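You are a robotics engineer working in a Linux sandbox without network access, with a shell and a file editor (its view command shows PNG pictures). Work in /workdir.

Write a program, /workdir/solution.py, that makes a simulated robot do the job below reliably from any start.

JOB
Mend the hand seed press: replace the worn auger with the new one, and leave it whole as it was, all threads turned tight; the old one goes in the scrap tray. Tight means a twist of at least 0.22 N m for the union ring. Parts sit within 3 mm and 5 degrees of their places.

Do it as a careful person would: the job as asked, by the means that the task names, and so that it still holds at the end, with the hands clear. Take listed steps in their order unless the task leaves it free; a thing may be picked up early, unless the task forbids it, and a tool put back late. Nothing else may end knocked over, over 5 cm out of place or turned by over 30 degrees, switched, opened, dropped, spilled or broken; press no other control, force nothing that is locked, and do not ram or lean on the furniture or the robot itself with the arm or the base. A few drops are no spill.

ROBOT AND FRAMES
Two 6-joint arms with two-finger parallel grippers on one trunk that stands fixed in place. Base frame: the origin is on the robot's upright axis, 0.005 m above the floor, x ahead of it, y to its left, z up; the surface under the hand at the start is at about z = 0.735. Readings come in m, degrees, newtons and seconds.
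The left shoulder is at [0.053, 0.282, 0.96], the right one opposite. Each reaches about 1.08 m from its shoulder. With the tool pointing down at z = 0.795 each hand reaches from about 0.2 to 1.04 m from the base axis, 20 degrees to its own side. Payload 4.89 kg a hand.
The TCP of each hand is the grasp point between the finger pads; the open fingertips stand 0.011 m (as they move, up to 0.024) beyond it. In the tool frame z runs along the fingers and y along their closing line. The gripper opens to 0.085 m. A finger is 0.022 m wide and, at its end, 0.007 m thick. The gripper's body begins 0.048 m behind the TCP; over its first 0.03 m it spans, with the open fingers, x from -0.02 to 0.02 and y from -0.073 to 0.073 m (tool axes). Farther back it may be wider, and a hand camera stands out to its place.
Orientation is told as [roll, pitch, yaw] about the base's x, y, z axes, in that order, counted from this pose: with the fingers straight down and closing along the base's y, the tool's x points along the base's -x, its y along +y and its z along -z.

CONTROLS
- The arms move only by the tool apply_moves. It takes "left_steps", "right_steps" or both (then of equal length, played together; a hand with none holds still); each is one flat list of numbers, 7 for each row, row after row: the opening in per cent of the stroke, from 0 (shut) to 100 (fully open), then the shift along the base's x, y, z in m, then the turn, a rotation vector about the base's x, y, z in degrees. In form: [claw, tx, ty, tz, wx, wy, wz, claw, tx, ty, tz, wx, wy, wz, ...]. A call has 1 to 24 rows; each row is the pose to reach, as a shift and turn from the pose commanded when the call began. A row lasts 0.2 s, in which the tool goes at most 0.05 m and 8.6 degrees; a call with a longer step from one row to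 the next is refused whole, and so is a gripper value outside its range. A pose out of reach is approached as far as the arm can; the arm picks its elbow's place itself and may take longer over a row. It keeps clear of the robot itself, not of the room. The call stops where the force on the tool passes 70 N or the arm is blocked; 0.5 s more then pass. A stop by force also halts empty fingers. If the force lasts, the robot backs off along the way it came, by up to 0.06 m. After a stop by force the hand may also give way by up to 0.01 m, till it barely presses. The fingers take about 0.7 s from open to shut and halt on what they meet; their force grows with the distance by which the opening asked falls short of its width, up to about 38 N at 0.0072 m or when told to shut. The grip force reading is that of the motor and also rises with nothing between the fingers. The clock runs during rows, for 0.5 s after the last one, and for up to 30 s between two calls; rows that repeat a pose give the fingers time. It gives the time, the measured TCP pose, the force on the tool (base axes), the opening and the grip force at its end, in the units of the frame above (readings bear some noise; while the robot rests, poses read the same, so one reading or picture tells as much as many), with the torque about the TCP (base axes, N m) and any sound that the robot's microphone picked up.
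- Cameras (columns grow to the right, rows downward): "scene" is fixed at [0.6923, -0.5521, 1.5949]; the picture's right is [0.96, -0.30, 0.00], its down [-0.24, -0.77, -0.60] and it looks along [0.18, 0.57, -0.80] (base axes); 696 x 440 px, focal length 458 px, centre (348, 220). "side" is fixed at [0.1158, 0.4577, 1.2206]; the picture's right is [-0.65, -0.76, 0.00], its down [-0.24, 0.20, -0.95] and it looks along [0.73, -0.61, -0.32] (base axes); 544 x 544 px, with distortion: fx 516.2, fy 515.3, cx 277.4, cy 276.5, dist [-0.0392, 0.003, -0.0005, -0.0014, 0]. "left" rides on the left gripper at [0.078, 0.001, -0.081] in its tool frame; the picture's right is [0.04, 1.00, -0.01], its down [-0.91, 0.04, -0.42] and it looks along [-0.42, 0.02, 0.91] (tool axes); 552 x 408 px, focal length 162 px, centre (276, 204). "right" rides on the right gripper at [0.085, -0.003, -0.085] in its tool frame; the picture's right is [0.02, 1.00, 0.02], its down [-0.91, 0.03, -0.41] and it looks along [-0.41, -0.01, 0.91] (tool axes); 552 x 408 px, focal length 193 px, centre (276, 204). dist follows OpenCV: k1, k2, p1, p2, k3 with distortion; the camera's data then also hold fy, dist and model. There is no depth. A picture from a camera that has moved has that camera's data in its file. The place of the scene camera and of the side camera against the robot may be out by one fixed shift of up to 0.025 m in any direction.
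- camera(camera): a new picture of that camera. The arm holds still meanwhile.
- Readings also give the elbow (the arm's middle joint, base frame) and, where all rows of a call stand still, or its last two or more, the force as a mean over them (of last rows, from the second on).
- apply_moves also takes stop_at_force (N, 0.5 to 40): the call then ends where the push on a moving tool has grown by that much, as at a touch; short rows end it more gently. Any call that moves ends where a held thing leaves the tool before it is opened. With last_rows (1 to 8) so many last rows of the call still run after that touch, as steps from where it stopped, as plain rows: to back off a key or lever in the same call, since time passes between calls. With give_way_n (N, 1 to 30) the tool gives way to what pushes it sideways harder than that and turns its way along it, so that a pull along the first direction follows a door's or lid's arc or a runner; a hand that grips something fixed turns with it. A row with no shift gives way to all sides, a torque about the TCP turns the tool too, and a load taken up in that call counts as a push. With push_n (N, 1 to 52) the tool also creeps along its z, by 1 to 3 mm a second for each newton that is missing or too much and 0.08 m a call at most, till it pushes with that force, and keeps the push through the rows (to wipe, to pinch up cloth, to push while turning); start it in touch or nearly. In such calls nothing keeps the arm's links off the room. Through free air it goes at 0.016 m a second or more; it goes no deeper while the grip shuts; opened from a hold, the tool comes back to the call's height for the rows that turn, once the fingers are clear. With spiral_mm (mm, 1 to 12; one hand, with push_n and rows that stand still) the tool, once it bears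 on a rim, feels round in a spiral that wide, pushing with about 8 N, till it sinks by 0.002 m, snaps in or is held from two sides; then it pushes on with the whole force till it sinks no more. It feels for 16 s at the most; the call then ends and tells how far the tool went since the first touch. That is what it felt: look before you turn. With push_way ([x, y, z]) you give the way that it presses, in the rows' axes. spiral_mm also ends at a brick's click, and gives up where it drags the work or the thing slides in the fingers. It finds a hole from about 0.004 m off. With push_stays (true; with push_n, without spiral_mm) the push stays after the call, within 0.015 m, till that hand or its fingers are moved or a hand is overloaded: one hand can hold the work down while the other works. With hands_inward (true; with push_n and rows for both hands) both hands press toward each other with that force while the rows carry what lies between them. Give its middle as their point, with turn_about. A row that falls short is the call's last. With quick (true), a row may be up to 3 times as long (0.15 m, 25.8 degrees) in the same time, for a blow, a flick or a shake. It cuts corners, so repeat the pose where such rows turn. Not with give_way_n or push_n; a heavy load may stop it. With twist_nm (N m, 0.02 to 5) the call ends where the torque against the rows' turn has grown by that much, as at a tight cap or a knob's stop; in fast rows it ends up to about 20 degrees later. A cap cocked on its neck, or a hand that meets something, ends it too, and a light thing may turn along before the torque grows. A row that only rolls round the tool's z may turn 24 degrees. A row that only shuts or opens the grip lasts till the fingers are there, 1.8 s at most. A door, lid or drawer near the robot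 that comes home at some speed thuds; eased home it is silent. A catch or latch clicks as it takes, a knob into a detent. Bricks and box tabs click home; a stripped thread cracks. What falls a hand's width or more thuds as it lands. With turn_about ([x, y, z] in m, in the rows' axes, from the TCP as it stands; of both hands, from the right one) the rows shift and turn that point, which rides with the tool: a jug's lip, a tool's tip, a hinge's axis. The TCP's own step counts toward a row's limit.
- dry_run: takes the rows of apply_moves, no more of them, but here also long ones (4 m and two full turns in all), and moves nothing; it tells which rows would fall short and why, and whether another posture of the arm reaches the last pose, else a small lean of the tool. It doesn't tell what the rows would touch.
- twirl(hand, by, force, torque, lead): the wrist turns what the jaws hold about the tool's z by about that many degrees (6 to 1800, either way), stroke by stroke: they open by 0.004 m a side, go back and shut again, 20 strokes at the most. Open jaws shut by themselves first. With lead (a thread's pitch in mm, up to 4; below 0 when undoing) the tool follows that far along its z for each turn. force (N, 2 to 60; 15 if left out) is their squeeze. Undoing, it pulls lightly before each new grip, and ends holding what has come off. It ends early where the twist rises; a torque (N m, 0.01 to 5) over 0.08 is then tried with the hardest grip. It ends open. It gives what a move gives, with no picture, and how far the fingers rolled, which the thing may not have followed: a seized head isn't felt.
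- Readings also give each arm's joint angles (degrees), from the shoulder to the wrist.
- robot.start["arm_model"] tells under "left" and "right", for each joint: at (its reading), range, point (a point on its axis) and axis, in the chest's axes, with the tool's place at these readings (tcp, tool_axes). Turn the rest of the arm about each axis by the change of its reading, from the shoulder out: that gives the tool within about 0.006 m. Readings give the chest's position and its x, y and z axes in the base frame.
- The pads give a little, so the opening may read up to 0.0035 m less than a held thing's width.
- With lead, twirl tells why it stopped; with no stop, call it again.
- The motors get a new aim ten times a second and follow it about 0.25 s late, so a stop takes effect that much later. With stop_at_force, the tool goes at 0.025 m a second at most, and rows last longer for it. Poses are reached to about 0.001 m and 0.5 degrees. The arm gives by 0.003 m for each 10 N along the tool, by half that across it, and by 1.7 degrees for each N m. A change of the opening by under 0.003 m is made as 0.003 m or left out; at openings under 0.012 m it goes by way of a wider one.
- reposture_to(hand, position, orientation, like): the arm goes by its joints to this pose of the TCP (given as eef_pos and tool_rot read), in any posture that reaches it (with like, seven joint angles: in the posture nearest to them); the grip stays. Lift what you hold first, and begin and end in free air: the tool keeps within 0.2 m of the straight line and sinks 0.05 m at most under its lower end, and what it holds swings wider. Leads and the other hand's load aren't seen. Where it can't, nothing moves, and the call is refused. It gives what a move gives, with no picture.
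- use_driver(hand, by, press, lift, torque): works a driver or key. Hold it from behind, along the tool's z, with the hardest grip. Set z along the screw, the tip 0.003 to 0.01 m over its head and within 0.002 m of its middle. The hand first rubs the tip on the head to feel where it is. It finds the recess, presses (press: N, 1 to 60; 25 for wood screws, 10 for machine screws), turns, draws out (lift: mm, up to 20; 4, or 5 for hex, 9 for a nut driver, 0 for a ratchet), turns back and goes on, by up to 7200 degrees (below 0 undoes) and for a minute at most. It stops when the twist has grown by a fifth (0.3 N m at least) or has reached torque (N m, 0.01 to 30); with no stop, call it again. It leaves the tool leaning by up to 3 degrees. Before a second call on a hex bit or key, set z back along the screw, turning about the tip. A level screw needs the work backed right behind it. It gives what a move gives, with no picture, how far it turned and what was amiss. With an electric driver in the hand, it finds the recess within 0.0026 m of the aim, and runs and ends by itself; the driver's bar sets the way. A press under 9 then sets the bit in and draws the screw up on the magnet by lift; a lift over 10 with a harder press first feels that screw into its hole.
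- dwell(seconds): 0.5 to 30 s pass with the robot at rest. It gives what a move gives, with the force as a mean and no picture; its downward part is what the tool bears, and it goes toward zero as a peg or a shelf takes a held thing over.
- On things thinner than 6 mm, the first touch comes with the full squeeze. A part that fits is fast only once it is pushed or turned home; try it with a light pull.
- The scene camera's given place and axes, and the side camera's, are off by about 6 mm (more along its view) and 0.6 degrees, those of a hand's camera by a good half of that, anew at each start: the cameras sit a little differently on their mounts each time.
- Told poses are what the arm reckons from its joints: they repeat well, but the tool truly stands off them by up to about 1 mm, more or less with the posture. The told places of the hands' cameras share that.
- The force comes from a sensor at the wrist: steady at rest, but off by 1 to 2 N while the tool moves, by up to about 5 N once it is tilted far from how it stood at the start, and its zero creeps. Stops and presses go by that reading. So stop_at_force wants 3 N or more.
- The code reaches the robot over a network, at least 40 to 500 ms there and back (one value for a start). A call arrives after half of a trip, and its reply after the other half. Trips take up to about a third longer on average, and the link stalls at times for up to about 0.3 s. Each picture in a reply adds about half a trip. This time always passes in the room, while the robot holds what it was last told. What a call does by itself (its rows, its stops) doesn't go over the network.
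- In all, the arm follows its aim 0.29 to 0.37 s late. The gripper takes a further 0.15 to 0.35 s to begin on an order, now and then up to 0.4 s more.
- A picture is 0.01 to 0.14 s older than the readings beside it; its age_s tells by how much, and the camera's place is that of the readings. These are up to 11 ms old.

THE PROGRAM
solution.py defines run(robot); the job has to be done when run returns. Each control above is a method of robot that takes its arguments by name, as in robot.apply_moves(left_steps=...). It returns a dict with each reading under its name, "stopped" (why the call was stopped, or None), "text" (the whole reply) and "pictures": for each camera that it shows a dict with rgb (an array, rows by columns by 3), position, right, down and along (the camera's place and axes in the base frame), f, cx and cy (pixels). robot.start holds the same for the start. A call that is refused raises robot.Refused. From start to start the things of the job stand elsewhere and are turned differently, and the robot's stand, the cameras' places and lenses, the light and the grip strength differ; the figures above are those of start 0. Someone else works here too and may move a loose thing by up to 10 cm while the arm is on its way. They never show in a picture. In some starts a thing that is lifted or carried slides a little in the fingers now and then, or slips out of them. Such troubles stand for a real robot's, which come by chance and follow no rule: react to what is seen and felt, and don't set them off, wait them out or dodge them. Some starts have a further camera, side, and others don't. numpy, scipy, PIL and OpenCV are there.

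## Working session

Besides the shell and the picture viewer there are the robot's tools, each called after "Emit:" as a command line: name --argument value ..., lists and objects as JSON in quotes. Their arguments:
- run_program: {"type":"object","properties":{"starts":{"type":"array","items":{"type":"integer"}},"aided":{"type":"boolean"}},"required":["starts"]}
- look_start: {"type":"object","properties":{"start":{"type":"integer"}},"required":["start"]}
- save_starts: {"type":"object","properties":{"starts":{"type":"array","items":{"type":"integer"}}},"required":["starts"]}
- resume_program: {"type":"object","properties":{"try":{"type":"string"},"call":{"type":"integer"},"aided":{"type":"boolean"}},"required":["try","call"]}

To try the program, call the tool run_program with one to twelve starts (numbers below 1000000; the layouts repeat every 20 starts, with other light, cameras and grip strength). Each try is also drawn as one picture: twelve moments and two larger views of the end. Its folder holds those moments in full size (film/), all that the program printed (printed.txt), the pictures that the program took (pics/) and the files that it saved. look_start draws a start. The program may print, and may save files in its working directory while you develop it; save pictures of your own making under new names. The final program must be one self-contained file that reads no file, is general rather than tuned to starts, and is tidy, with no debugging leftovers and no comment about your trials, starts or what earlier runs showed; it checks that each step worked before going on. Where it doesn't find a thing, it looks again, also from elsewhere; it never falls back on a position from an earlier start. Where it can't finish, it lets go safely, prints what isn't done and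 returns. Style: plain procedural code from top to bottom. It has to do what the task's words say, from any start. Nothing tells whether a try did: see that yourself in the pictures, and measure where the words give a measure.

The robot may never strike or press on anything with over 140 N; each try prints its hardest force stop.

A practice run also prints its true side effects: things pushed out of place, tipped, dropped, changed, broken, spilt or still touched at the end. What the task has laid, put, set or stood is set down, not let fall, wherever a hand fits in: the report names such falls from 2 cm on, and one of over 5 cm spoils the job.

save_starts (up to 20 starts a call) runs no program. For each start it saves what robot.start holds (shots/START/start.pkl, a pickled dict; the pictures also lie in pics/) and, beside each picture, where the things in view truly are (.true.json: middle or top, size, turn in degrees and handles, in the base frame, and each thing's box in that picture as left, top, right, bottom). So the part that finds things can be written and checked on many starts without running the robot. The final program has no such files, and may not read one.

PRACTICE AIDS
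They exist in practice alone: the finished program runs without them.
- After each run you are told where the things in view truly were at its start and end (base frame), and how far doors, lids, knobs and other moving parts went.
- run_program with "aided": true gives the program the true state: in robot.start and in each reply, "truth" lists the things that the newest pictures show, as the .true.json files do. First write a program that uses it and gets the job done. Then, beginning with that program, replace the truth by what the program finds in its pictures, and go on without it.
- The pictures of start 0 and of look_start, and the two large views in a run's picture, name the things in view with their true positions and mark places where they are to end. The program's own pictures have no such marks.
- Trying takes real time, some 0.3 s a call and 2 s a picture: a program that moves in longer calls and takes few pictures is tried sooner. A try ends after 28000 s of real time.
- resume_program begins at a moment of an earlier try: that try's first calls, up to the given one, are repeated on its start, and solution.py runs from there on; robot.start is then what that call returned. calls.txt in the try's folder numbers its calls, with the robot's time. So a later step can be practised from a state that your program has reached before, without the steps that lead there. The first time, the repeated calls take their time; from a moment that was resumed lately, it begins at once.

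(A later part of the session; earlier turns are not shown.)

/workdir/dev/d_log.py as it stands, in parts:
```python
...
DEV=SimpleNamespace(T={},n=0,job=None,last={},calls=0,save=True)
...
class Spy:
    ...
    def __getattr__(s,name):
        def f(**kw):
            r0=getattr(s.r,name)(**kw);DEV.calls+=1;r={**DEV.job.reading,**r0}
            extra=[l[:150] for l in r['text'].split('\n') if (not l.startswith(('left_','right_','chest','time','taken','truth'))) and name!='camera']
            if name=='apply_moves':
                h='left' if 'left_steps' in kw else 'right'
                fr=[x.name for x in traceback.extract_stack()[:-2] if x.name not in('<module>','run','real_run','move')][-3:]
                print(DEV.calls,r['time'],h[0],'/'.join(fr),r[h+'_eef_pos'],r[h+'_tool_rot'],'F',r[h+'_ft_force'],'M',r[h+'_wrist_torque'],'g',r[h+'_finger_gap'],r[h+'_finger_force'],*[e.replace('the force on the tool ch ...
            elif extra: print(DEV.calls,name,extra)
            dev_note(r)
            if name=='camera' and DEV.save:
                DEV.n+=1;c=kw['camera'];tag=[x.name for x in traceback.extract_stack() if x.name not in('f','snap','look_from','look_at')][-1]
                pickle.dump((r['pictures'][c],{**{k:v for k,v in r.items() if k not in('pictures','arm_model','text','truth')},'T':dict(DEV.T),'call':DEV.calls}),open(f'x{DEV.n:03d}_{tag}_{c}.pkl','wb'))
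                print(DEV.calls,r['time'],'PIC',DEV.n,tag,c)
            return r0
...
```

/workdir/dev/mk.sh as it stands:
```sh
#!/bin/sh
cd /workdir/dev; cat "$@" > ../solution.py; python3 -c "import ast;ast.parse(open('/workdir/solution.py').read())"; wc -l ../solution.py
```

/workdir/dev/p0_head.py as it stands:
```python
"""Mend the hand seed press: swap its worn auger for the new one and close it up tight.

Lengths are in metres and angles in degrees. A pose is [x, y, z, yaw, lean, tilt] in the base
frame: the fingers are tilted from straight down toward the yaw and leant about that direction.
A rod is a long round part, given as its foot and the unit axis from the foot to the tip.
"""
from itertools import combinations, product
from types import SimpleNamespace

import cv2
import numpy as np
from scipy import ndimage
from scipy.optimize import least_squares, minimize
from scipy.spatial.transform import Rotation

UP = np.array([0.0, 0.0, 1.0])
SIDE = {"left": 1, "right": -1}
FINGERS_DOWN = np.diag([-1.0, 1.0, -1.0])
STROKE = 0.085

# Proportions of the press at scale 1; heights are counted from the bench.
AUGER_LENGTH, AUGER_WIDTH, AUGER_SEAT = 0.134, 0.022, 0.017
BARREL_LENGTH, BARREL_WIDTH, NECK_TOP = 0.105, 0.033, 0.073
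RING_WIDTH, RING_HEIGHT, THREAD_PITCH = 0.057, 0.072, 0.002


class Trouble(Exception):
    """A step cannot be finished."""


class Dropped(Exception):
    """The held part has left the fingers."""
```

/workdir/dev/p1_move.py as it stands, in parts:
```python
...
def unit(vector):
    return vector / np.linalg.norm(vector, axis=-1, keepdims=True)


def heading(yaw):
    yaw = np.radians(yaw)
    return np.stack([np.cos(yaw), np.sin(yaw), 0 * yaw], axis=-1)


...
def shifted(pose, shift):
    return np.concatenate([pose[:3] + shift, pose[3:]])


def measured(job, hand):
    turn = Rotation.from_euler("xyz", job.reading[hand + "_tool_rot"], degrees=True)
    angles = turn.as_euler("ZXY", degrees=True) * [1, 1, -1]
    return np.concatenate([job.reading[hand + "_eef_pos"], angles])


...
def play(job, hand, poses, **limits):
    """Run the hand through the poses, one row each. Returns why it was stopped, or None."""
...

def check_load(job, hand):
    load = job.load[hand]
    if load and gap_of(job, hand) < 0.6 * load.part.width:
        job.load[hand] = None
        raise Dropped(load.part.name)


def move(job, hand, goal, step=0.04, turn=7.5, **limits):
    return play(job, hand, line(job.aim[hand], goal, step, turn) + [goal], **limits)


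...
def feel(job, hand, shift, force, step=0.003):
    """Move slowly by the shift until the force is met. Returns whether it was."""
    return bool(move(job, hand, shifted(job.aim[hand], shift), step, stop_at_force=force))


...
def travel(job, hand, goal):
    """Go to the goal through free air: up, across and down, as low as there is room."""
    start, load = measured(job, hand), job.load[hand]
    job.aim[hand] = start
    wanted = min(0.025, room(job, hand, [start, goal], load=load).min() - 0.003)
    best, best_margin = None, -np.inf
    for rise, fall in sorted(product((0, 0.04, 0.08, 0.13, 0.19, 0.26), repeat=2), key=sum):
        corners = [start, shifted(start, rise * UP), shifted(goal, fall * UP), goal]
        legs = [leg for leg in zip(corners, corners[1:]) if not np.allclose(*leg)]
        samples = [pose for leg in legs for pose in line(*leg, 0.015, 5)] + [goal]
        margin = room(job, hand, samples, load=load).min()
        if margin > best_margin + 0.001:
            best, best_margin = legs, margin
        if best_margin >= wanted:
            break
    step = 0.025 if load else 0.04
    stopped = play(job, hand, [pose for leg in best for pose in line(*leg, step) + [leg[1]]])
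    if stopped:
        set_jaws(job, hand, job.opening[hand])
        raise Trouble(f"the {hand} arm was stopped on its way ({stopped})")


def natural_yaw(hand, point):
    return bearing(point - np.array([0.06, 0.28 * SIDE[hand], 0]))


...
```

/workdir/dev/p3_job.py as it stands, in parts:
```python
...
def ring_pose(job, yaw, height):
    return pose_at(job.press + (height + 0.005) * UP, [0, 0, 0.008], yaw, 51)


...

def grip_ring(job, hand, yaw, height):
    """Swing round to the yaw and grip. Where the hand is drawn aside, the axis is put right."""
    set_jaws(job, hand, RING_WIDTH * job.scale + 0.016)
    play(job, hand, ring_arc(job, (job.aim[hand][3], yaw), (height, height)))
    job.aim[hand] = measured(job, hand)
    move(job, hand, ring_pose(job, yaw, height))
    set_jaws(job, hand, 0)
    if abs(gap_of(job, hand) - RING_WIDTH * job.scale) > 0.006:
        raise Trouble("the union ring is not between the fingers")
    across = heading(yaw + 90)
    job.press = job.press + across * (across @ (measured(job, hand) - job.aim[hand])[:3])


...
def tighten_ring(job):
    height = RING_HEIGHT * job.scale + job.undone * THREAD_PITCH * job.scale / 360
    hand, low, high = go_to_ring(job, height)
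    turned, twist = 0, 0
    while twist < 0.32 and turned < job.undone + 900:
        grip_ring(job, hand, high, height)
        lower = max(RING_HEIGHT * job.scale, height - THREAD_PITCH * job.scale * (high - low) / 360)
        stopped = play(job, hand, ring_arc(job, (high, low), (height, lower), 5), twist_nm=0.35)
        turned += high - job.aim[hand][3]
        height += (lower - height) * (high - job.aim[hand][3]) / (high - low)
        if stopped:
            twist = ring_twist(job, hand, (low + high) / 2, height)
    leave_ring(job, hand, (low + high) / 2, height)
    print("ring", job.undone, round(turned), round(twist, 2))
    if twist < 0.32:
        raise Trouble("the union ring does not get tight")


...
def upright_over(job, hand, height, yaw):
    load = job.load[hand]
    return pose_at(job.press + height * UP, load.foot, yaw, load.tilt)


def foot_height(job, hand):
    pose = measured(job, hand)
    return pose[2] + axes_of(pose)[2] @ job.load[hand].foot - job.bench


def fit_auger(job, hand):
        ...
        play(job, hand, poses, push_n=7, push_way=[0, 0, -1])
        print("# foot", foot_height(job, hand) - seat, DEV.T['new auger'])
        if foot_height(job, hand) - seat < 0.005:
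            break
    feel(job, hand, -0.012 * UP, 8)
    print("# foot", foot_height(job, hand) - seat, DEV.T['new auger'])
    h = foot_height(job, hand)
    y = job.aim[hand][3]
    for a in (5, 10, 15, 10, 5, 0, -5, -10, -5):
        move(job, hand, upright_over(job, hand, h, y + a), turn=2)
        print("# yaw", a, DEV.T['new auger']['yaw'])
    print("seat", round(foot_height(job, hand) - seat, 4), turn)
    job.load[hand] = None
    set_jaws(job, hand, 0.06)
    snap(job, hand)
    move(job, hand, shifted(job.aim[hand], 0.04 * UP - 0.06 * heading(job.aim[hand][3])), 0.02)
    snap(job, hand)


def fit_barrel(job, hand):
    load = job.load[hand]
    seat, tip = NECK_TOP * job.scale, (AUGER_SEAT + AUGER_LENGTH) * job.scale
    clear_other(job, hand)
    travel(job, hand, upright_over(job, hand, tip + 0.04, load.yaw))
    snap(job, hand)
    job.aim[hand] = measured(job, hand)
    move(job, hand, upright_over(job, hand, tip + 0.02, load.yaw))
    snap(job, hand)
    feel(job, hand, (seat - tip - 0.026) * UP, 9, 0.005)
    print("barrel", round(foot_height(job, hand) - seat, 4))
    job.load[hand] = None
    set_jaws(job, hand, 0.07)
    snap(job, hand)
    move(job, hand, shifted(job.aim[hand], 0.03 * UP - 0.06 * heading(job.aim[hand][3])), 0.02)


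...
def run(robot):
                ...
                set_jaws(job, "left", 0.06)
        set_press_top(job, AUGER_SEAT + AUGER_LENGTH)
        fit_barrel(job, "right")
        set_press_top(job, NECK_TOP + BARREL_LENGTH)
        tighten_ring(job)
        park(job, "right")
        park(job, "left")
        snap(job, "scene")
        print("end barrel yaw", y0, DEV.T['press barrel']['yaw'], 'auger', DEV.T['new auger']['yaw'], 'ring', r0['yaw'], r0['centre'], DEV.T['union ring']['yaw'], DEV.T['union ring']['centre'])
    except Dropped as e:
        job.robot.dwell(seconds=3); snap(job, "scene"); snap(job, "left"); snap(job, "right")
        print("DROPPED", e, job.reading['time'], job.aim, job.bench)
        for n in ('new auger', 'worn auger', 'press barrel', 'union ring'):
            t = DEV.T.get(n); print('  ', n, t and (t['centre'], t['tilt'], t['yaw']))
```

```bash
cd /workdir/dev; python3 - <<'E'
s=open('d_log.py').read()
s=s.replace("('left_','right_','chest','time','taken','truth')","('left_','right_','chest','time','taken','truth','left joints','right joints')").replace("'real_run','move')","'real_run','move','_run_code','_run_module_as_main')").replace(">1.8:",">2.6:")
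open('d_log.py','w').write(s)
s=open('p1_move.py').read()
s=s.replace('''def check_load(job''','''def resync(job, hand):
    """In free air, draw the remembered aim toward where the hand has come to rest."""
    error = measured(job, hand) - job.aim[hand]
    large = np.linalg.norm(error[:3]) > 0.0013 or abs(error[3:]).max() > 0.7
    job.aim[hand] = job.aim[hand] + error * (1 if large else 0.3)


def check_load(job''')
s=s.replace('''    return bool(move(job, hand, shifted(job.aim[hand], shift), step, stop_at_force=force))
''','''    start = job.aim[hand]
    stopped = move(job, hand, shifted(start, shift), step, stop_at_force=force)
    if stopped and "row's line" in stopped:
        job.aim[hand] = shifted(start, unit(shift) * (unit(shift) @ (job.aim[hand] - start)[:3]))
    return bool(stopped)
''')
s=s.replace('''    start, load = measured(job, hand), job.load[hand]
    job.aim[hand] = start
''','''    resync(job, hand)
    start, load = job.aim[hand], job.load[hand]
''')
s=s.replace('''arm was stopped on its way ({stopped})")
''','''arm was stopped on its way ({stopped})")
    resync(job, hand)
''')
open('p1_move.py','w').write(s)
s=open('p3_job.py').read()
s=s.replace('''    job.aim[hand] = measured(job, hand)
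    move(job, hand, ring_pose(job, yaw, height))
''','''    resync(job, hand)
    move(job, hand, ring_pose(job, yaw, height))
    unloaded = job.reading[hand + "_wrist_torque"][2]
''').replace('''    job.aim[hand] = measured(job, hand)
''','')
s=s.replace('''job.aim[hand])[:3])
''','''job.aim[hand])[:3]) * 0.6
    return unloaded
''')
s=s.replace('''    grip_ring(job, hand, yaw, height)
    twists = []
    for angle in (0, 1.5, 3, 4.5):
        play(job, hand, [ring_pose(job, yaw - angle, height)] * 4)
        twists.append(job.reading[hand + "_wrist_torque"][2])
    print("# twists", twists)
    return max(twists) - twists[0]''','''    unloaded = grip_ring(job, hand, yaw, height)
    twists = []
    for angle in (2, 3.5, 5, 6.5, 8):
        play(job, hand, [ring_pose(job, yaw - angle, height)] * 3)
        twists.append(job.reading[hand + "_wrist_torque"][2] - unloaded)
    print("# twists", twists)
    return np.median(twists)''')
a=s.index("    for a in (5, 10, 15");b=s.index('    print("seat"')
s=s[:a]+'''    for a in (16, 9.5):
        move(job, hand, upright_over(job, hand, h, y + a), turn=2)
'''+s[b:]
s=s.replace('print("seat", round(foot_height(job, hand) - seat, 4), turn)','DEV.sum=["seat", round(foot_height(job, hand) - seat, 4), turn]')
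s=s.replace('print("barrel", round(foot_height(job, hand) - seat, 4))','DEV.sum+=["barrel", round(foot_height(job, hand) - seat, 4)]')
s=s.replace('print("ring", job.undone, round(turned), round(twist, 2))','DEV.sum+=["ring", job.undone, round(turned), round(twist, 2)]')
s=s.replace('''print("end barrel yaw", y0, DEV.T['press barrel']['yaw'], 'auger', DEV.T['new auger']['yaw'], 'ring', r0['yaw'], r0['centre'], DEV.T['union ring']['yaw'], DEV.T['union ring']['centre'])''','print(*DEV.sum)')
open('p3_job.py','w').write(s)
E
./mk.sh p0_head.py p1_move.py p3_job.py d_truth.py d_log.py
```

```text
610 ../solution.py
```

Emit:
run_program --starts '[10,11,12,13,14,15,16,17,18,19,21,22]' --aided true

```text
start 10: the program ran to its end; ended at 226 s after 110 calls; force stops 0; side effects: sp worn is still touched; sp barrel is still touched; picture: runs/012_start10/film.png
truly, at the start (base frame, m): new auger middle [0.801, 0.142, 0.822], turned -33.0 degrees; press barrel middle [0.805, -0.044, 0.87], turned -95.0 degrees; union ring middle [0.805, -0.044, 0.817], turned -95.0 degrees; scrap top [0.755, -0.256, 0.748], turned -79.0 degrees; scrap tray middle [0.755, -0.256, 0.763], turned -79.0 degrees
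truly, at the end (base frame, m): new auger middle [0.801, 0.142, 0.822], turned -33.0 degrees; press barrel middle [0.522, -0.43, 1.009], turned -114.0 degrees; union ring middle [0.522, -0.43, 0.955], turned 156.0 degrees; worn auger middle [0.763, -0.16, 0.866], turned -29.0 degrees; scrap top [0.755, -0.256, 0.748], turned -79.0 degrees; scrap tray middle [0.755, -0.256, 0.763], turned -79.0 degrees; press leaflet middle [1.05, -0.186, 0.879], turned -100.0 degrees; auger holder middle [0.827, 0.169, 0.767], turned -134.0 degrees
  File "solution.py", line 605, in run
    try: real_run(Spy(robot))
         ~~~~~~~~^^^^^^^^^^^^
  File "solution.py", line 513, in run
    lay_in_tray(job, "left")
    ~~~~~~~~~~~^^^^^^^^^^^^^
  File "solution.py", line 405, in lay_in_tray
    travel(job, hand, shifted(pose, 0.08 * UP))
    ~~~~~~^^^^^^^^^^^^^^^^^^^^^^^^^^^^^^^^^^^^^
  File "solution.py", line 219, in travel
    raise Trouble(f"the {hand} arm was stopped on its way ({stopped})")
<run_path>.Trouble: the left arm was stopped on its way (out of reach)

start 11: the program ran to its end; ended at 530 s after 251 calls; force stops 0; side effects: none; picture: runs/012_start11/film.png
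truly, at the start (base frame, m): new auger middle [0.814, 0.251, 0.829], turned 173.0 degrees; press barrel middle [0.8, 0.102, 0.877], turned -90.0 degrees; union ring middle [0.8, 0.102, 0.823], turned -90.0 degrees; scrap top [0.845, -0.088, 0.753], turned -76.0 degrees; scrap tray middle [0.845, -0.088, 0.766], turned -76.0 degrees
truly, at the end (base frame, m): new auger middle [0.8, 0.102, 0.835], turned -179.0 degrees; press barrel middle [0.8, 0.102, 0.877], turned -89.0 degrees; union ring middle [0.8, 0.102, 0.823], turned -83.0 degrees; worn auger middle [0.845, -0.089, 0.764], turned 26.0 degrees; scrap top [0.845, -0.088, 0.753], turned -76.0 degrees; auger holder middle [0.813, 0.29, 0.773], turned -90.0 degrees
seat 0.0003 4 barrel -0.0001 ring 1320.0 1302 0.33

start 12: the program ran to its end; ended at 462 s after 212 calls; force stops 0; side effects: none; picture: runs/012_start12/film.png
truly, at the start (base frame, m): new auger middle [0.795, 0.296, 0.816], turned -75.0 degrees; press barrel middle [0.813, 0.125, 0.863], turned -86.0 degrees; union ring middle [0.813, 0.125, 0.81], turned -86.0 degrees; scrap top [0.715, -0.129, 0.742], turned -80.0 degrees; auger holder middle [0.792, 0.334, 0.761], turned -85.0 degrees; scrap tray middle [0.715, -0.129, 0.755], turned -80.0 degrees
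truly, at the end (base frame, m): new auger middle [0.813, 0.125, 0.822], turned -86.0 degrees; press barrel middle [0.813, 0.125, 0.863], turned -85.0 degrees; union ring middle [0.813, 0.125, 0.81], turned -34.0 degrees; worn auger middle [0.718, -0.141, 0.753], turned 11.0 degrees; scrap top [0.715, -0.129, 0.742], turned -80.0 degrees; auger holder middle [0.792, 0.334, 0.761], turned -85.0 degrees; scrap tray middle [0.715, -0.129, 0.755], turned -80.0 degrees
   INHAND CHANGED 222.5 worn auger [21.3  0.  26.9] tilt 0 yaw -88.0 tool [  0.8035   0.1266   0.8709 -10.0184   0.0578  54.7   ] gap 0.0216
seat -0.0001 2 barrel 0.0 ring 990.0 935 0.38

start 13: the program ran to its end; ended at 532 s after 248 calls; force stops 0; side effects: none; picture: runs/012_start13/film.png
truly, at the start (base frame, m): new auger middle [0.76, 0.174, 0.82], turned 29.0 degrees; press barrel middle [0.705, -0.002, 0.866], turned -95.0 degrees; union ring middle [0.705, -0.002, 0.814], turned -95.0 degrees; scrap top [0.619, -0.191, 0.746], turned -89.0 degrees; scrap tray middle [0.619, -0.191, 0.759], turned -89.0 degrees; auger holder middle [0.748, 0.21, 0.766], turned -72.0 degrees; press leaflet middle [0.947, -0.061, 0.872], turned -83.0 degrees
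truly, at the end (base frame, m): new auger middle [0.705, -0.001, 0.826], turned -5.0 degrees; press barrel middle [0.706, -0.002, 0.866], turned -95.0 degrees; union ring middle [0.705, -0.002, 0.814], turned -4.0 degrees; worn auger middle [0.624, -0.191, 0.757], turned 1.0 degrees; scrap top [0.619, -0.191, 0.746], turned -89.0 degrees; scrap tray middle [0.619, -0.191, 0.759], turned -89.0 degrees; auger holder middle [0.748, 0.21, 0.766], turned -72.0 degrees
   INHAND CHANGED 299.6 new auger [17.4  0.5 28.2] tilt 1 yaw 1.0 tool [ 0.7049 -0.0016  0.8611 -9.45   -0.0866 30.    ] gap 0.0211
seat 0.0037 2 barrel -0.0002 ring 1210.0 1121 0.36

start 14: the program ran to its end; ended at 715 s after 308 calls; force stops 0; side effects: none; picture: runs/012_start14/film.png
truly, at the start (base frame, m): new auger middle [0.763, 0.336, 0.808], turned 3.0 degrees; press barrel middle [0.804, 0.154, 0.852], turned -87.0 degrees; union ring middle [0.804, 0.154, 0.803], turned -87.0 degrees; scrap top [0.883, -0.08, 0.74], turned -127.0 degrees; auger holder middle [0.751, 0.369, 0.757], turned -70.0 degrees
truly, at the end (base frame, m): new auger middle [0.804, 0.153, 0.814], turned 3.0 degrees; press barrel middle [0.804, 0.154, 0.852], turned -87.0 degrees; union ring middle [0.804, 0.154, 0.803], turned -7.0 degrees; worn auger middle [0.88, -0.077, 0.75], turned 118.0 degrees; scrap top [0.883, -0.08, 0.74], turned -127.0 degrees; auger holder middle [0.751, 0.369, 0.757], turned -70.0 degrees
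seat -0.0002 3 barrel 0.0001 ring 1320.0 1192 0.71

start 15: the program ran to its end; ended at 493 s after 241 calls; force stops 0; side effects: none; picture: runs/012_start15/film.png
truly, at the start (base frame, m): new auger middle [0.767, 0.364, 0.804], turned 47.0 degrees; press barrel middle [0.659, 0.175, 0.848], turned -83.0 degrees; union ring middle [0.659, 0.175, 0.799], turned -83.0 degrees; scrap top [0.573, -0.001, 0.736], turned -79.0 degrees; scrap tray middle [0.573, -0.001, 0.749], turned -79.0 degrees; auger holder middle [0.735, 0.38, 0.754], turned -26.0 degrees
truly, at the end (base frame, m): new auger middle [0.658, 0.175, 0.81], turned 7.0 degrees; press barrel middle [0.659, 0.175, 0.848], turned -84.0 degrees; union ring middle [0.659, 0.175, 0.799], turned -73.0 degrees; worn auger middle [0.574, -0.003, 0.746], turned -169.0 degrees; scrap top [0.573, -0.001, 0.736], turned -79.0 degrees; auger holder middle [0.735, 0.38, 0.754], turned -26.0 degrees
seat 0.0 1 barrel -0.0002 ring 1100.0 1070 0.41

start 16: the program ran to its end; ended at 486 s after 222 calls; force stops 0; side effects: none; picture: runs/012_start16/film.png
truly, at the start (base frame, m): new auger middle [0.954, 0.105, 0.822], turned 148.0 degrees; press barrel middle [0.832, 0.027, 0.872], turned -90.0 degrees; union ring middle [0.832, 0.027, 0.816], turned -90.0 degrees; scrap top [0.772, -0.216, 0.744], turned -53.0 degrees; scrap tray middle [0.772, -0.216, 0.758], turned -53.0 degrees
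truly, at the end (base frame, m): new auger middle [0.832, 0.027, 0.829], turned 90.0 degrees; press barrel middle [0.832, 0.027, 0.872], turned -89.0 degrees; union ring middle [0.832, 0.027, 0.816], turned -41.0 degrees; worn auger middle [0.774, -0.215, 0.756], turned 37.0 degrees; scrap top [0.772, -0.216, 0.744], turned -53.0 degrees; scrap tray middle [0.772, -0.216, 0.758], turned -53.0 degrees
seat 0.0005 0 barrel 0.0 ring 990.0 938 0.85

start 17: the program ran to its end; ended at 560 s after 286 calls; force stops 0; side effects: none; picture: runs/012_start17/film.png
truly, at the start (base frame, m): new auger middle [0.718, 0.139, 0.817], turned 158.0 degrees; press barrel middle [0.689, -0.034, 0.867], turned -88.0 degrees; union ring middle [0.689, -0.034, 0.81], turned -88.0 degrees; scrap top [0.647, -0.32, 0.738], turned -84.0 degrees; scrap tray middle [0.647, -0.32, 0.752], turned -84.0 degrees
truly, at the end (base frame, m): new auger middle [0.689, -0.034, 0.823], turned 92.0 degrees; press barrel middle [0.689, -0.034, 0.867], turned -88.0 degrees; union ring middle [0.689, -0.034, 0.81], turned -13.0 degrees; worn auger middle [0.643, -0.322, 0.75], turned 6.0 degrees; scrap top [0.647, -0.321, 0.738], turned -84.0 degrees; scrap tray middle [0.647, -0.321, 0.752], turned -84.0 degrees; auger holder middle [0.713, 0.18, 0.758], turned -83.0 degrees
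seat 0.0024 0 barrel 0.0003 ring 990.0 842 0.37

start 18: the program ran to its end; ended at 490 s after 210 calls; force stops 0; side effects: none; picture: runs/012_start18/film.png
truly, at the start (base frame, m): new auger middle [0.81, 0.336, 0.819], turned -99.0 degrees; press barrel middle [0.832, 0.14, 0.868], turned -89.0 degrees; union ring middle [0.832, 0.14, 0.814], turned -89.0 degrees; scrap top [0.721, -0.11, 0.744], turned -123.0 degrees; auger holder middle [0.81, 0.355, 0.764], turned -44.0 degrees; scrap tray middle [0.721, -0.11, 0.757], turned -123.0 degrees
truly, at the end (base frame, m): new auger middle [0.832, 0.14, 0.826], turned -179.0 degrees; press barrel middle [0.832, 0.14, 0.868], turned -89.0 degrees; union ring middle [0.832, 0.14, 0.814], turned -35.0 degrees; worn auger middle [0.722, -0.109, 0.755], turned -33.0 degrees; scrap top [0.721, -0.11, 0.744], turned -123.0 degrees; auger holder middle [0.81, 0.355, 0.764], turned -44.0 degrees
seat 0.001 0 barrel -0.0 ring 990.0 955 0.73

start 19: the program ran to its end; ended at 609 s after 310 calls; force stops 0; side effects: none; picture: runs/012_start19/film.png
truly, at the start (base frame, m): new auger middle [0.609, 0.116, 0.825], turned 39.0 degrees; press barrel middle [0.726, -0.008, 0.875], turned -91.0 degrees; union ring middle [0.726, -0.008, 0.819], turned -91.0 degrees; scrap top [0.62, -0.22, 0.745], turned -71.0 degrees; scrap tray middle [0.62, -0.22, 0.758], turned -71.0 degrees; auger holder middle [0.596, 0.154, 0.766], turned -72.0 degrees
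truly, at the end (base frame, m): new auger middle [0.727, -0.007, 0.831], turned -1.0 degrees; press barrel middle [0.726, -0.007, 0.875], turned -90.0 degrees; union ring middle [0.726, -0.008, 0.819], turned 6.0 degrees; worn auger middle [0.627, -0.216, 0.757], turned 31.0 degrees; scrap top [0.62, -0.22, 0.745], turned -71.0 degrees; scrap tray middle [0.62, -0.22, 0.758], turned -71.0 degrees; auger holder middle [0.596, 0.154, 0.766], turned -72.0 degrees
   MOVED 256.9 worn auger [0.62, -0.22, 0.764] [0.627, -0.216, 0.757] 31.0 31.0 90
seat 0.0015 1 barrel -0.0003 ring 1210.0 1028 0.35

start 21: the program ran to its end; ended at 715 s after 354 calls; force stops 0; side effects: none; picture: runs/012_start21/film.png
truly, at the start (base frame, m): new auger middle [0.792, 0.14, 0.82], turned -179.0 degrees; press barrel middle [0.669, 0.072, 0.867], turned -88.0 degrees; union ring middle [0.669, 0.072, 0.814], turned -88.0 degrees; scrap top [0.665, -0.125, 0.746], turned -63.0 degrees; scrap tray middle [0.665, -0.125, 0.76], turned -63.0 degrees; auger holder middle [0.782, 0.176, 0.765], turned -75.0 degrees
truly, at the end (base frame, m): new auger middle [0.669, 0.072, 0.826], turned -178.0 degrees; press barrel middle [0.67, 0.072, 0.867], turned -87.0 degrees; union ring middle [0.669, 0.072, 0.814], turned -68.0 degrees; worn auger middle [0.664, -0.125, 0.757], turned 28.0 degrees; scrap top [0.665, -0.125, 0.746], turned -63.0 degrees; scrap tray middle [0.665, -0.125, 0.76], turned -63.0 degrees
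   INHAND CHANGED 295.2 new auger [23.1 -0.1 45.1] tilt 1 yaw -179.0 tool [ 0.7906  0.1406  0.8836 -9.9498 -0.0867 29.9   ] gap 0.0216
seat 0.0169 5 barrel 0.0004 ring 1320.0 1216 1.09

start 22: the program ran to its end; ended at 470 s after 211 calls; force stops 0; side effects: none; picture: runs/012_start22/film.png
truly, at the start (base frame, m): new auger middle [0.666, 0.093, 0.814], turned 7.0 degrees; press barrel middle [0.77, -0.031, 0.862], turned -90.0 degrees; union ring middle [0.77, -0.031, 0.808], turned -90.0 degrees; scrap top [0.732, -0.277, 0.738], turned -72.0 degrees; auger holder middle [0.662, 0.131, 0.758], turned -85.0 degrees; scrap tray middle [0.732, -0.277, 0.751], turned -72.0 degrees
truly, at the end (base frame, m): new auger middle [0.77, -0.031, 0.82], turned -1.0 degrees; press barrel middle [0.77, -0.03, 0.862], turned -89.0 degrees; union ring middle [0.77, -0.031, 0.808], turned -33.0 degrees; worn auger middle [0.729, -0.277, 0.749], turned -6.0 degrees; scrap top [0.732, -0.277, 0.738], turned -72.0 degrees; scrap tray middle [0.732, -0.277, 0.751], turned -72.0 degrees; auger holder middle [0.662, 0.131, 0.758], turned -85.0 degrees
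seat 0.0008 3 barrel 0.0 ring 990.0 928 0.42
```

```bash
cd /workdir; grep -B4 -A1 'out of reach' runs/012_start10/log.txt | head -12| cut -c1-330; grep -B5 -A2 CHANGED runs/012_start12/log.txt runs/012_start21/log.txt | cut -c25-230; grep -h twists runs/012*/log.txt | python3 -c "
import sys,numpy as np
for l in sys.stdin: print(np.round(eval(l[10:]),2))"; grep -B8 -A1 MOVED runs/012_start19/log.txt | cut -c1-200
```

```text
105 217.1 PIC 17 take_standing left
106 219.6 l take_standing/feel [0.7961, -0.0401, 0.8777] [0.1, -54.8, -25.2] F [-1.7, -1.7, -4.7] M [-0.02, -0.31, 0.25] g 0.0221 26.6
107 221.4 l take_standing [0.796, -0.0402, 0.9376] [0.1, -54.8, -25.2] F [-1.4, -1.3, -5.5] M [-0.1, -0.38, 0.21] g 0.0221 26.8
108 221.4 PIC 18 take_standing left
109 225.0 l lay_in_tray/travel [0.7691, -0.1525, 0.8856] [-0.2, -3.3, 47.7] F [-1.1, -0.1, -2.9] M [0.02, -0.17, 0.01] g 0.0221 26.6 left hand out of reach, approached as far as the arm can: row 13 (row 13: joint 3 at its end (1 is at the shoulder); short by 0.01 m and 6.0 degrees)
110 226.2 l lay_in_tray/travel/set_jaws [0.7693, -0.1526, 0.8858] [-0.2, -3.3, 47.7] F [-1.0, 0.2, -2.4] M [-0.02, -0.15, 0.02] g 0.0221 26.8
--
    travel(job, hand, shifted(pose, 0.08 * UP))
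    ~~~~~~^^^^^^^^^^^^^^^^^^^^^^^^^^^^^^^^^^^^^
  File "solution.py", line 219, in travel
    raise Trouble(f"the {hand} arm was stopped on its way ({stopped})")
<run_path>.Trouble: the left arm was stopped on its way (out of reach)
-104 217.8 PIC 16 take_standing left
-105 219.9 l take_standing/set_jaws [0.8036, 0.1267, 0.8416] [0.1, -54.8, -10.1] F [-0.4, -0.7, 1.0] M [-0.02, 0.12, 0.05] g 0.0216 30.7
-   INHAND first 219.9 worn auger [ 9.9  0.1 19.9] tilt 0 yaw -86.0 tool [  0.8036   0.1267   0.8416 -10.0183   0.0576  54.8   ] gap 0.0216
-106 219.9 PIC 17 take_standing left
-107 222.5 l take_standing/feel [0.8035, 0.1266, 0.8709] [0.1, -54.7, -10.1] F [-0.2, -0.7, -2.3] M [-0.05, 0.07, 0.04] g 0.0216 30.1
:   INHAND CHANGED 222.5 worn auger [21.3  0.  26.9] tilt 0 yaw -88.0 tool [  0.8035   0.1266   0.8709 -10.0184   0.0578  54.7   ] gap 0.0216
-108 224.2 l take_standing [0.8037, 0.1265, 0.9317] [-0.1, -55.1, -10.0] F [-0.1, -0.8, -1.5] M [-0.02, 0.18, 0.05] g 0.0216 30.1
-109 224.2 PIC 18 take_standing left

-141 290.7 PIC 22 take_standing left
-142 292.7 l take_standing/set_jaws [0.7908, 0.1401, 0.853] [0.0, -29.9, -9.9] F [-0.7, -0.2, -0.4] M [0.08, -0.08, -0.04] g 0.0216 35.7
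-   INHAND first 292.7 new auger [15.4  0.1 29.2] tilt 0 yaw -179.0 tool [ 0.7908  0.1401  0.853  -9.9     0.     29.9   ] gap 0.0216
-143 292.7 PIC 23 take_standing left
-144 295.2 l take_standing/feel [0.7906, 0.1406, 0.8836] [-0.1, -29.9, -9.9] F [-0.1, -0.1, -3.9] M [0.06, -0.09, -0.06] g 0.0216 35.6
:   INHAND CHANGED 295.2 new auger [23.1 -0.1 45.1] tilt 1 yaw -179.0 tool [ 0.7906  0.1406  0.8836 -9.9498 -0.0867 29.9   ] gap 0.0216
-145 296.5 l take_standing [0.7907, 0.1408, 0.9137] [-0.1, -29.9, -9.9] F [0.1, -0.1, -3.6] M [0.06, -0.05, -0.05] g 0.0216 35.7
-146 296.5 PIC 24 take_standing left
121 244.0 l take_standing [0.7175, -0.0037, 0.9393] [-0.1, -55.0, -19.8] F [-0.3, 0.3, -3.6] M [-0.01, -0.08, -0.04] g 0.0232 33.3
122 244.0 PIC 18 take_standing left
123 249.6 l lay_in_tray/travel [0.6087, -0.2046, 0.8466] [-12.3, 34.4, 113.7] F [-0.6, -0.6, -2.8] M [0.14, -0.04, 0.07] g 0.0232 33.2
124 250.5 l lay_in_tray/travel [0.609, -0.2044, 0.8466] [-12.2, 34.3, 113.7] F [-0.5, -0.7, -2.8] M [0.15, -0.03, 0.06] g 0.0232 32.9
125 250.5 PIC 19 lay_in_tray left
126 252.1 l lay_in_tray [0.6084, -0.205, 0.8064] [-12.2, 34.2, 114.2] F [0.2, -1.0, -3.0] M [0.16, 0.04, 0.04] g 0.0232 32.5
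127 255.4 l lay_in_tray/feel [0.6084, -0.2048, 0.7736] [-12.2, 34.2, 114.2] F [-1.2, -0.8, -1.3] M [0.22, -0.04, 0.13] g 0.0232 33.2 stopped in row 14 (left hand): TOUCH t
128 256.9 l lay_in_tray/set_jaws [0.6085, -0.2049, 0.774] [-12.2, 34.3, 114.2] F [0.0, -1.5, 1.3] M [0.13, -0.02, 0.11] g 0.0375 0.1
   MOVED 256.9 worn auger [0.62, -0.22, 0.764] [0.627, -0.216, 0.757] 31.0 31.0 90
129 258.8 l lay_in_tray [0.6085, -0.2051, 0.8734] [-12.2, 34.2, 114.2] F [-0.6, -1.2, -0.1] M [0.15, -0.08, 0.09] g 0.0375 0.1
Traceback (most recent call last):
  File "<string>", line 3, in <module>
    for l in sys.stdin: print(np.round(eval(l[10:]),2))
                                       ~~~~^^^^^^^^
  File "<string>", line 1
    0.26, 0.27, 0.34, 0.33, 0.34]
                                ^
SyntaxError: unmatched ']'
```

```bash
cd /workdir/dev; grep -h twists ../runs/012*/log.txt | python3 -c "
import sys,numpy as np
for l in sys.stdin: print(np.round(eval(l[9:]),2),end=' ')"; python3 - <<'E'
s=open('p1_move.py').read()
s=s.replace('''    for rise, fall in sorted(product((0, 0.04, 0.08, 0.13, 0.19, 0.26), repeat=2), key=sum):
        corners = [start, shifted(start, rise * UP), shifted(goal, fall * UP), goal]
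''','''    heights = (0, 0.04, 0.08, 0.13, 0.19, 0.26)
    for rise, fall, detour in sorted(product(heights, heights, (0, 0.1, 0.2)), key=sum):
        top, end = shifted(start, rise * UP), shifted(goal, fall * UP)
        middle = (top + end) / 2
        middle = shifted(middle, -detour * heading(natural_yaw(hand, middle[:3])))
        corners = [start, top, *[middle] * bool(detour), end, goal]
''')
open('p1_move.py','w').write(s)
E
./mk.sh p0_head.py p1_move.py p3_job.py d_truth.py d_log.py
```

```text
[0.26 0.27 0.34 0.33 0.34] [0.38 0.41 0.42 0.36 0.37] [0.7  0.27 0.51 0.16 0.16] [0.36 0.38 0.47 0.35 0.16] [-0.01  0.04  0.12  0.15  0.09] [0.05 0.08 0.07 0.13 0.14] [0.04 0.   0.06 0.1  0.09] [0.11 0.08 0.14 0.19 0.23] [-0.04 -0.02  0.04  0.06 -0.02] [0.32 0.25 0.24 0.23 0.29] [0.37 0.39 0.71 0.74 0.73] [ 0.07  0.08  0.03 -0.01  0.03] [0.03 0.03 0.02 0.   0.08] [0.41 0.34 0.41 0.45 0.56] [0.23 0.25 0.33 0.29 0.25] [0.94 0.41 0.92 0.85 0.6 ] [0.09 0.04 0.04 0.11 0.07] [-0.01 -0.05  0.   -0.04 -0.06] [ 0.02  0.07  0.04  0.07 -0.02] [0.11 0.07 0.04 0.08 0.04] [0.16 0.23 0.24 0.23 0.27] [-0.05 -0.05 -0.05 -0.01 -0.03] [0.   0.   0.02 0.06 0.1 ] [0.02 0.02 0.09 0.11 0.06] [0.27 0.37 0.39 0.3  0.39] [0.29 0.73 1.15 1.09 0.46] [ 0.04  0.04  0.01 -0.02 -0.03] [0.03 0.09 0.04 0.03 0.06] [0.04 0.03 0.02 0.07 0.03] [0.02 0.04 0.04 0.02 0.04] [-0.02  0.05 -0.04  0.    0.05] [0.04 0.05 0.07 0.07 0.04] [-0.06  0.05  0.01  0.03 -0.02] [0.06 0.01 0.02 0.02 0.03] [0.07 0.08 0.06 0.05 0.09] [ 0.37  0.35  0.37  0.34 -0.02] [0.09 0.12 0.13 0.12 0.11] [0.02 0.03 0.08 0.13 0.09] [0.12 0.13 0.1  0.09 0.16] [0.03 0.   0.02 0.1  0.07] [0.12 0.1  0.07 0.1  0.08] [0.05 0.02 0.04 0.06 0.06] [0.01 0.07 0.04 0.11 0.11] [0.06 0.07 0.11 0.07 0.09] [0.08 0.15 0.08 0.11 0.11] [0.04 0.04 0.05 0.06 0.11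] [0.15 0.3  0.26 0.22 0.29] [1.09 1.02 1.26 1.1  1.01] [0.47 0.37 0.42 0.52 0.42] 614 ../solution.py
```

Emit:
run_program --starts '[23,24,25,26,27,28,29,30,31,32,33,38]' --aided true

```text
start 23: the program ran to its end; ended at 589 s after 277 calls; force stops 0; side effects: none; picture: runs/013_start23/film.png
truly, at the start (base frame, m): new auger middle [0.829, 0.149, 0.827], turned 118.0 degrees; press barrel middle [0.744, -0.066, 0.876], turned -94.0 degrees; union ring middle [0.744, -0.066, 0.821], turned -94.0 degrees; scrap top [0.71, -0.315, 0.749], turned -102.0 degrees
truly, at the end (base frame, m): new auger middle [0.744, -0.066, 0.833], turned 91.0 degrees; press barrel middle [0.744, -0.066, 0.876], turned -91.0 degrees; union ring middle [0.744, -0.066, 0.821], turned -61.0 degrees; worn auger middle [0.708, -0.315, 0.761], turned -12.0 degrees; scrap top [0.71, -0.315, 0.749], turned -102.0 degrees; scrap tray middle [0.71, -0.315, 0.763], turned -102.0 degrees
seat 0.0002 1 barrel 0.0001 ring 990.0 907 0.82

start 24: the program ran to its end; ended at 1301 s after 731 calls; force stops 0; side effects: none; picture: runs/013_start24/film.png
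truly, at the start (base frame, m): new auger middle [0.732, 0.18, 0.814], turned 171.0 degrees; press barrel middle [0.755, 0.045, 0.861], turned -89.0 degrees; union ring middle [0.755, 0.045, 0.808], turned -89.0 degrees; scrap top [0.659, -0.179, 0.74], turned -124.0 degrees; auger holder middle [0.71, 0.211, 0.76], turned -54.0 degrees; scrap tray middle [0.659, -0.179, 0.753], turned -124.0 degrees
truly, at the end (base frame, m): new auger middle [0.755, 0.045, 0.82], turned -180.0 degrees; press barrel middle [0.756, 0.045, 0.861], turned -88.0 degrees; union ring middle [0.755, 0.045, 0.808], turned -1.0 degrees; worn auger middle [0.662, -0.181, 0.751], turned -34.0 degrees; scrap top [0.659, -0.179, 0.74], turned -124.0 degrees; scrap tray middle [0.659, -0.179, 0.753], turned -124.0 degrees; auger holder middle [0.71, 0.211, 0.76], turned -54.0 degrees
seat -0.0003 4 barrel -0.0003 ring 1100.0 1212 0.33

start 25: the program ran to its end; ended at 270 s after 117 calls; force stops 0; side effects: sp worn is still touched; sp barrel is still touched; picture: runs/013_start25/film.png
truly, at the start (base frame, m): new auger middle [0.733, 0.172, 0.826], turned 38.0 degrees; press barrel middle [0.75, -0.039, 0.875], turned -94.0 degrees; union ring middle [0.75, -0.039, 0.821], turned -94.0 degrees; scrap top [0.66, -0.269, 0.751], turned -146.0 degrees; scrap tray middle [0.66, -0.269, 0.764], turned -146.0 degrees; auger holder middle [0.753, 0.178, 0.771], turned -117.0 degrees
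truly, at the end (base frame, m): new auger middle [0.733, 0.172, 0.826], turned 38.0 degrees; press barrel middle [0.522, -0.43, 1.01], turned -114.0 degrees; union ring middle [0.521, -0.43, 0.956], turned -92.0 degrees; worn auger middle [0.664, -0.256, 0.847], turned 119.0 degrees; scrap top [0.66, -0.269, 0.751], turned -146.0 degrees; scrap tray middle [0.66, -0.269, 0.764], turned -146.0 degrees; press leaflet middle [1.007, -0.08, 0.873], turned -75.0 degrees
  File "solution.py", line 609, in run
    try: real_run(Spy(robot))
         ~~~~~~~~^^^^^^^^^^^^
  File "solution.py", line 517, in run
    lay_in_tray(job, "left")
    ~~~~~~~~~~~^^^^^^^^^^^^^
  File "solution.py", line 409, in lay_in_tray
    travel(job, hand, shifted(pose, 0.08 * UP))
    ~~~~~~^^^^^^^^^^^^^^^^^^^^^^^^^^^^^^^^^^^^^
  File "solution.py", line 223, in travel
    raise Trouble(f"the {hand} arm was stopped on its way ({stopped})")
<run_path>.Trouble: the left arm was stopped on its way (out of reach)

start 26: the program ran to its end; ended at 486 s after 209 calls; force stops 0; side effects: none; picture: runs/013_start26/film.png
truly, at the start (base frame, m): new auger middle [0.926, 0.004, 0.812], turned 112.0 degrees; press barrel middle [0.793, -0.056, 0.856], turned -95.0 degrees; union ring middle [0.793, -0.056, 0.807], turned -95.0 degrees; scrap top [0.787, -0.275, 0.745], turned -87.0 degrees; scrap tray middle [0.787, -0.275, 0.76], turned -87.0 degrees
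truly, at the end (base frame, m): new auger middle [0.793, -0.056, 0.818], turned 85.0 degrees; press barrel middle [0.794, -0.055, 0.856], turned -93.0 degrees; union ring middle [0.793, -0.056, 0.807], turned 5.0 degrees; worn auger middle [0.79, -0.275, 0.756], turned 3.0 degrees; scrap top [0.787, -0.275, 0.745], turned -87.0 degrees; scrap tray middle [0.787, -0.275, 0.76], turned -87.0 degrees
   MOVED 250.9 worn auger [0.787, -0.276, 0.761] [0.794, -0.275, 0.756] 3.0 3.0 90
seat 0.0 1 barrel 0.0002 ring 990.0 891 1.04

start 27: the program ran to its end; ended at 520 s after 266 calls; force stops 0; side effects: none; picture: runs/013_start27/film.png
truly, at the start (base frame, m): new auger middle [0.718, 0.144, 0.819], turned 138.0 degrees; press barrel middle [0.83, 0.112, 0.865], turned -85.0 degrees; union ring middle [0.83, 0.112, 0.814], turned -85.0 degrees; scrap top [0.751, -0.108, 0.748], turned -113.0 degrees; auger holder middle [0.722, 0.181, 0.766], turned -96.0 degrees
truly, at the end (base frame, m): new auger middle [0.83, 0.111, 0.825], turned 98.0 degrees; press barrel middle [0.83, 0.112, 0.865], turned -81.0 degrees; union ring middle [0.83, 0.112, 0.814], turned -64.0 degrees; worn auger middle [0.752, -0.107, 0.759], turned -23.0 degrees; scrap top [0.751, -0.108, 0.748], turned -113.0 degrees; auger holder middle [0.722, 0.181, 0.766], turned -96.0 degrees
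   INHAND CHANGED 327.9 new auger [15.9  0.9 28.9] tilt 0 yaw 77.0 tool [  0.8299   0.1134   0.939  -69.9      0.      30.2   ] gap 0.0208
seat 0.0022 0 barrel 0.0011 ring 935.0 909 0.38

start 28: the program ran to its end; ended at 578 s after 251 calls; force stops 0; side effects: none; picture: runs/013_start28/film.png
truly, at the start (base frame, m): new auger middle [0.791, 0.159, 0.819], turned -87.0 degrees; press barrel middle [0.786, 0.027, 0.863], turned -83.0 degrees; union ring middle [0.786, 0.027, 0.814], turned -83.0 degrees; scrap top [0.825, -0.177, 0.75], turned -125.0 degrees; auger holder middle [0.768, 0.186, 0.768], turned -49.0 degrees
truly, at the end (base frame, m): new auger middle [0.787, 0.027, 0.825], turned -84.0 degrees; press barrel middle [0.786, 0.028, 0.863], turned -82.0 degrees; union ring middle [0.786, 0.027, 0.814], turned -25.0 degrees; worn auger middle [0.825, -0.178, 0.76], turned -11.0 degrees; scrap top [0.825, -0.177, 0.75], turned -125.0 degrees; auger holder middle [0.768, 0.186, 0.768], turned -49.0 degrees
seat -0.0003 3 barrel 0.0003 ring 1100.0 1032 1.03

start 29: the program ran to its end; ended at 571 s after 235 calls; force stops 0; side effects: none; picture: runs/013_start29/film.png
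truly, at the start (base frame, m): new auger middle [0.852, 0.184, 0.827], turned 174.0 degrees; press barrel middle [0.802, -0.008, 0.875], turned -97.0 degrees; union ring middle [0.802, -0.008, 0.821], turned -97.0 degrees; scrap top [0.716, -0.23, 0.751], turned -85.0 degrees; scrap tray middle [0.716, -0.23, 0.765], turned -85.0 degrees; auger holder middle [0.832, 0.217, 0.771], turned -59.0 degrees
truly, at the end (base frame, m): new auger middle [0.802, -0.008, 0.833], turned 173.0 degrees; press barrel middle [0.801, -0.008, 0.875], turned -96.0 degrees; union ring middle [0.802, -0.008, 0.821], turned -75.0 degrees; worn auger middle [0.722, -0.229, 0.763], turned 4.0 degrees; scrap top [0.716, -0.23, 0.751], turned -85.0 degrees; scrap tray middle [0.716, -0.23, 0.765], turned -85.0 degrees
seat 0.0012 3 barrel 0.0003 ring 1210.0 1183 0.86

start 30: the program ran to its end; ended at 4690 s after 2380 calls; force stops 0; side effects: none; picture: runs/013_start30/film.png
truly, at the start (base frame, m): new auger middle [0.801, 0.142, 0.822], turned -33.0 degrees; press barrel middle [0.805, -0.044, 0.87], turned -95.0 degrees; union ring middle [0.805, -0.044, 0.817], turned -95.0 degrees; scrap top [0.755, -0.256, 0.748], turned -79.0 degrees; scrap tray middle [0.755, -0.256, 0.763], turned -79.0 degrees
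truly, at the end (base frame, m): new auger middle [0.805, -0.045, 0.828], turned -95.0 degrees; press barrel middle [0.805, -0.044, 0.87], turned -94.0 degrees; union ring middle [0.805, -0.044, 0.817], turned -66.0 degrees; worn auger middle [0.754, -0.257, 0.76], turned 11.0 degrees; scrap top [0.755, -0.256, 0.748], turned -79.0 degrees; scrap tray middle [0.755, -0.256, 0.763], turned -79.0 degrees; auger holder middle [0.827, 0.169, 0.767], turned -134.0 degrees; press leaflet middle [1.05, -0.186, 0.879], turned -100.0 degrees
   INHAND CHANGED 257.2 worn auger [11.9 -0.7 18.1] tilt 90 yaw 11.0 tool [  0.7506  -0.2364   0.849  100.7706   0.3277 -35.0007] gap 0.022
Traceback (most recent call last):
  File "solution.py", line 609, in run
    try: real_run(Spy(robot))
         ~~~~~~~~^^^^^^^^^^^^
  File "solution.py", line 532, in run
    tighten_ring(job)
    ~~~~~~~~~~~~^^^^^
  File "solution.py", line 348, in tighten_ring
    raise Trouble("the union ring does not get tight")
<run_path>.Trouble: the union ring does not get tight

start 31: the program ran to its end; ended at 597 s after 247 calls; force stops 0; side effects: none; picture: runs/013_start31/film.png
truly, at the start (base frame, m): new auger middle [0.814, 0.251, 0.829], turned 173.0 degrees; press barrel middle [0.8, 0.102, 0.877], turned -90.0 degrees; union ring middle [0.8, 0.102, 0.823], turned -90.0 degrees; scrap top [0.845, -0.088, 0.753], turned -76.0 degrees; auger holder middle [0.813, 0.29, 0.773], turned -90.0 degrees; scrap tray middle [0.845, -0.088, 0.766], turned -76.0 degrees
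truly, at the end (base frame, m): new auger middle [0.801, 0.102, 0.835], turned 90.0 degrees; press barrel middle [0.8, 0.101, 0.877], turned -84.0 degrees; union ring middle [0.8, 0.102, 0.823], turned -74.0 degrees; worn auger middle [0.85, -0.084, 0.764], turned 26.0 degrees; scrap top [0.845, -0.088, 0.753], turned -76.0 degrees; auger holder middle [0.813, 0.29, 0.773], turned -90.0 degrees
   MOVED 310.2 worn auger [0.844, -0.086, 0.769] [0.851, -0.083, 0.764] 26.0 26.0 90
   INHAND CHANGED 344.1 press barrel [ 7.7 -0.1 16. ] tilt 0 yaw -109.0 tool [ 0.5197 -0.4298  1.0287 -0.1    -0.1732 30.0002] gap 0.0328
seat 0.0022 0 barrel 0.002 ring 1320.0 1302 0.4

start 32: the program ran to its end; ended at 446 s after 212 calls; force stops 0; side effects: none; picture: runs/013_start32/film.png
truly, at the start (base frame, m): new auger middle [0.795, 0.296, 0.816], turned -75.0 degrees; press barrel middle [0.813, 0.125, 0.863], turned -86.0 degrees; union ring middle [0.813, 0.125, 0.81], turned -86.0 degrees; scrap top [0.715, -0.129, 0.742], turned -80.0 degrees; scrap tray middle [0.715, -0.129, 0.755], turned -80.0 degrees; auger holder middle [0.792, 0.334, 0.761], turned -85.0 degrees
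truly, at the end (base frame, m): new auger middle [0.813, 0.124, 0.822], turned -86.0 degrees; press barrel middle [0.813, 0.125, 0.863], turned -85.0 degrees; union ring middle [0.813, 0.125, 0.81], turned -25.0 degrees; worn auger middle [0.716, -0.13, 0.753], turned 10.0 degrees; scrap top [0.715, -0.129, 0.742], turned -80.0 degrees; auger holder middle [0.792, 0.334, 0.761], turned -85.0 degrees; scrap tray middle [0.715, -0.129, 0.755], turned -80.0 degrees
seat -0.0002 2 barrel 0.0002 ring 990.0 936 0.34

start 33: the program ran to its end; ended at 651 s after 252 calls; force stops 0; side effects: none; picture: runs/013_start33/film.png
truly, at the start (base frame, m): new auger middle [0.76, 0.174, 0.82], turned 29.0 degrees; press barrel middle [0.705, -0.002, 0.866], turned -95.0 degrees; union ring middle [0.705, -0.002, 0.814], turned -95.0 degrees; scrap top [0.619, -0.191, 0.746], turned -89.0 degrees; scrap tray middle [0.619, -0.191, 0.759], turned -89.0 degrees; auger holder middle [0.748, 0.21, 0.766], turned -72.0 degrees
truly, at the end (base frame, m): new auger middle [0.705, -0.002, 0.826], turned -4.0 degrees; press barrel middle [0.705, -0.001, 0.866], turned -95.0 degrees; union ring middle [0.705, -0.002, 0.814], turned -5.0 degrees; worn auger middle [0.619, -0.189, 0.757], turned 1.0 degrees; scrap top [0.619, -0.191, 0.746], turned -89.0 degrees; scrap tray middle [0.619, -0.191, 0.759], turned -89.0 degrees; auger holder middle [0.748, 0.21, 0.766], turned -72.0 degrees
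seat 0.0009 2 barrel 0.0004 ring 1210.0 1109 0.62

start 38: the program ran to its end; ended at 555 s after 273 calls; force stops 0; side effects: none; picture: runs/013_start38/film.png
truly, at the start (base frame, m): new auger middle [0.81, 0.336, 0.819], turned -99.0 degrees; press barrel middle [0.832, 0.14, 0.868], turned -89.0 degrees; union ring middle [0.832, 0.14, 0.814], turned -89.0 degrees; scrap top [0.721, -0.11, 0.744], turned -123.0 degrees; auger holder middle [0.81, 0.355, 0.764], turned -44.0 degrees; scrap tray middle [0.721, -0.11, 0.757], turned -123.0 degrees
truly, at the end (base frame, m): new auger middle [0.832, 0.14, 0.826], turned -179.0 degrees; press barrel middle [0.833, 0.14, 0.868], turned -89.0 degrees; union ring middle [0.832, 0.14, 0.814], turned -44.0 degrees; worn auger middle [0.723, -0.108, 0.755], turned -33.0 degrees; scrap top [0.721, -0.11, 0.744], turned -123.0 degrees; auger holder middle [0.81, 0.355, 0.764], turned -44.0 degrees
   INHAND CHANGED 231.9 worn auger [ 7.1 -0.1 18.8] tilt 90 yaw -33.0 tool [  0.732   -0.094    0.8043  56.9575  -0.0818 -35.1   ] gap 0.0219
seat 0.0003 0 barrel 0.0007 ring 990.0 897 0.99
```

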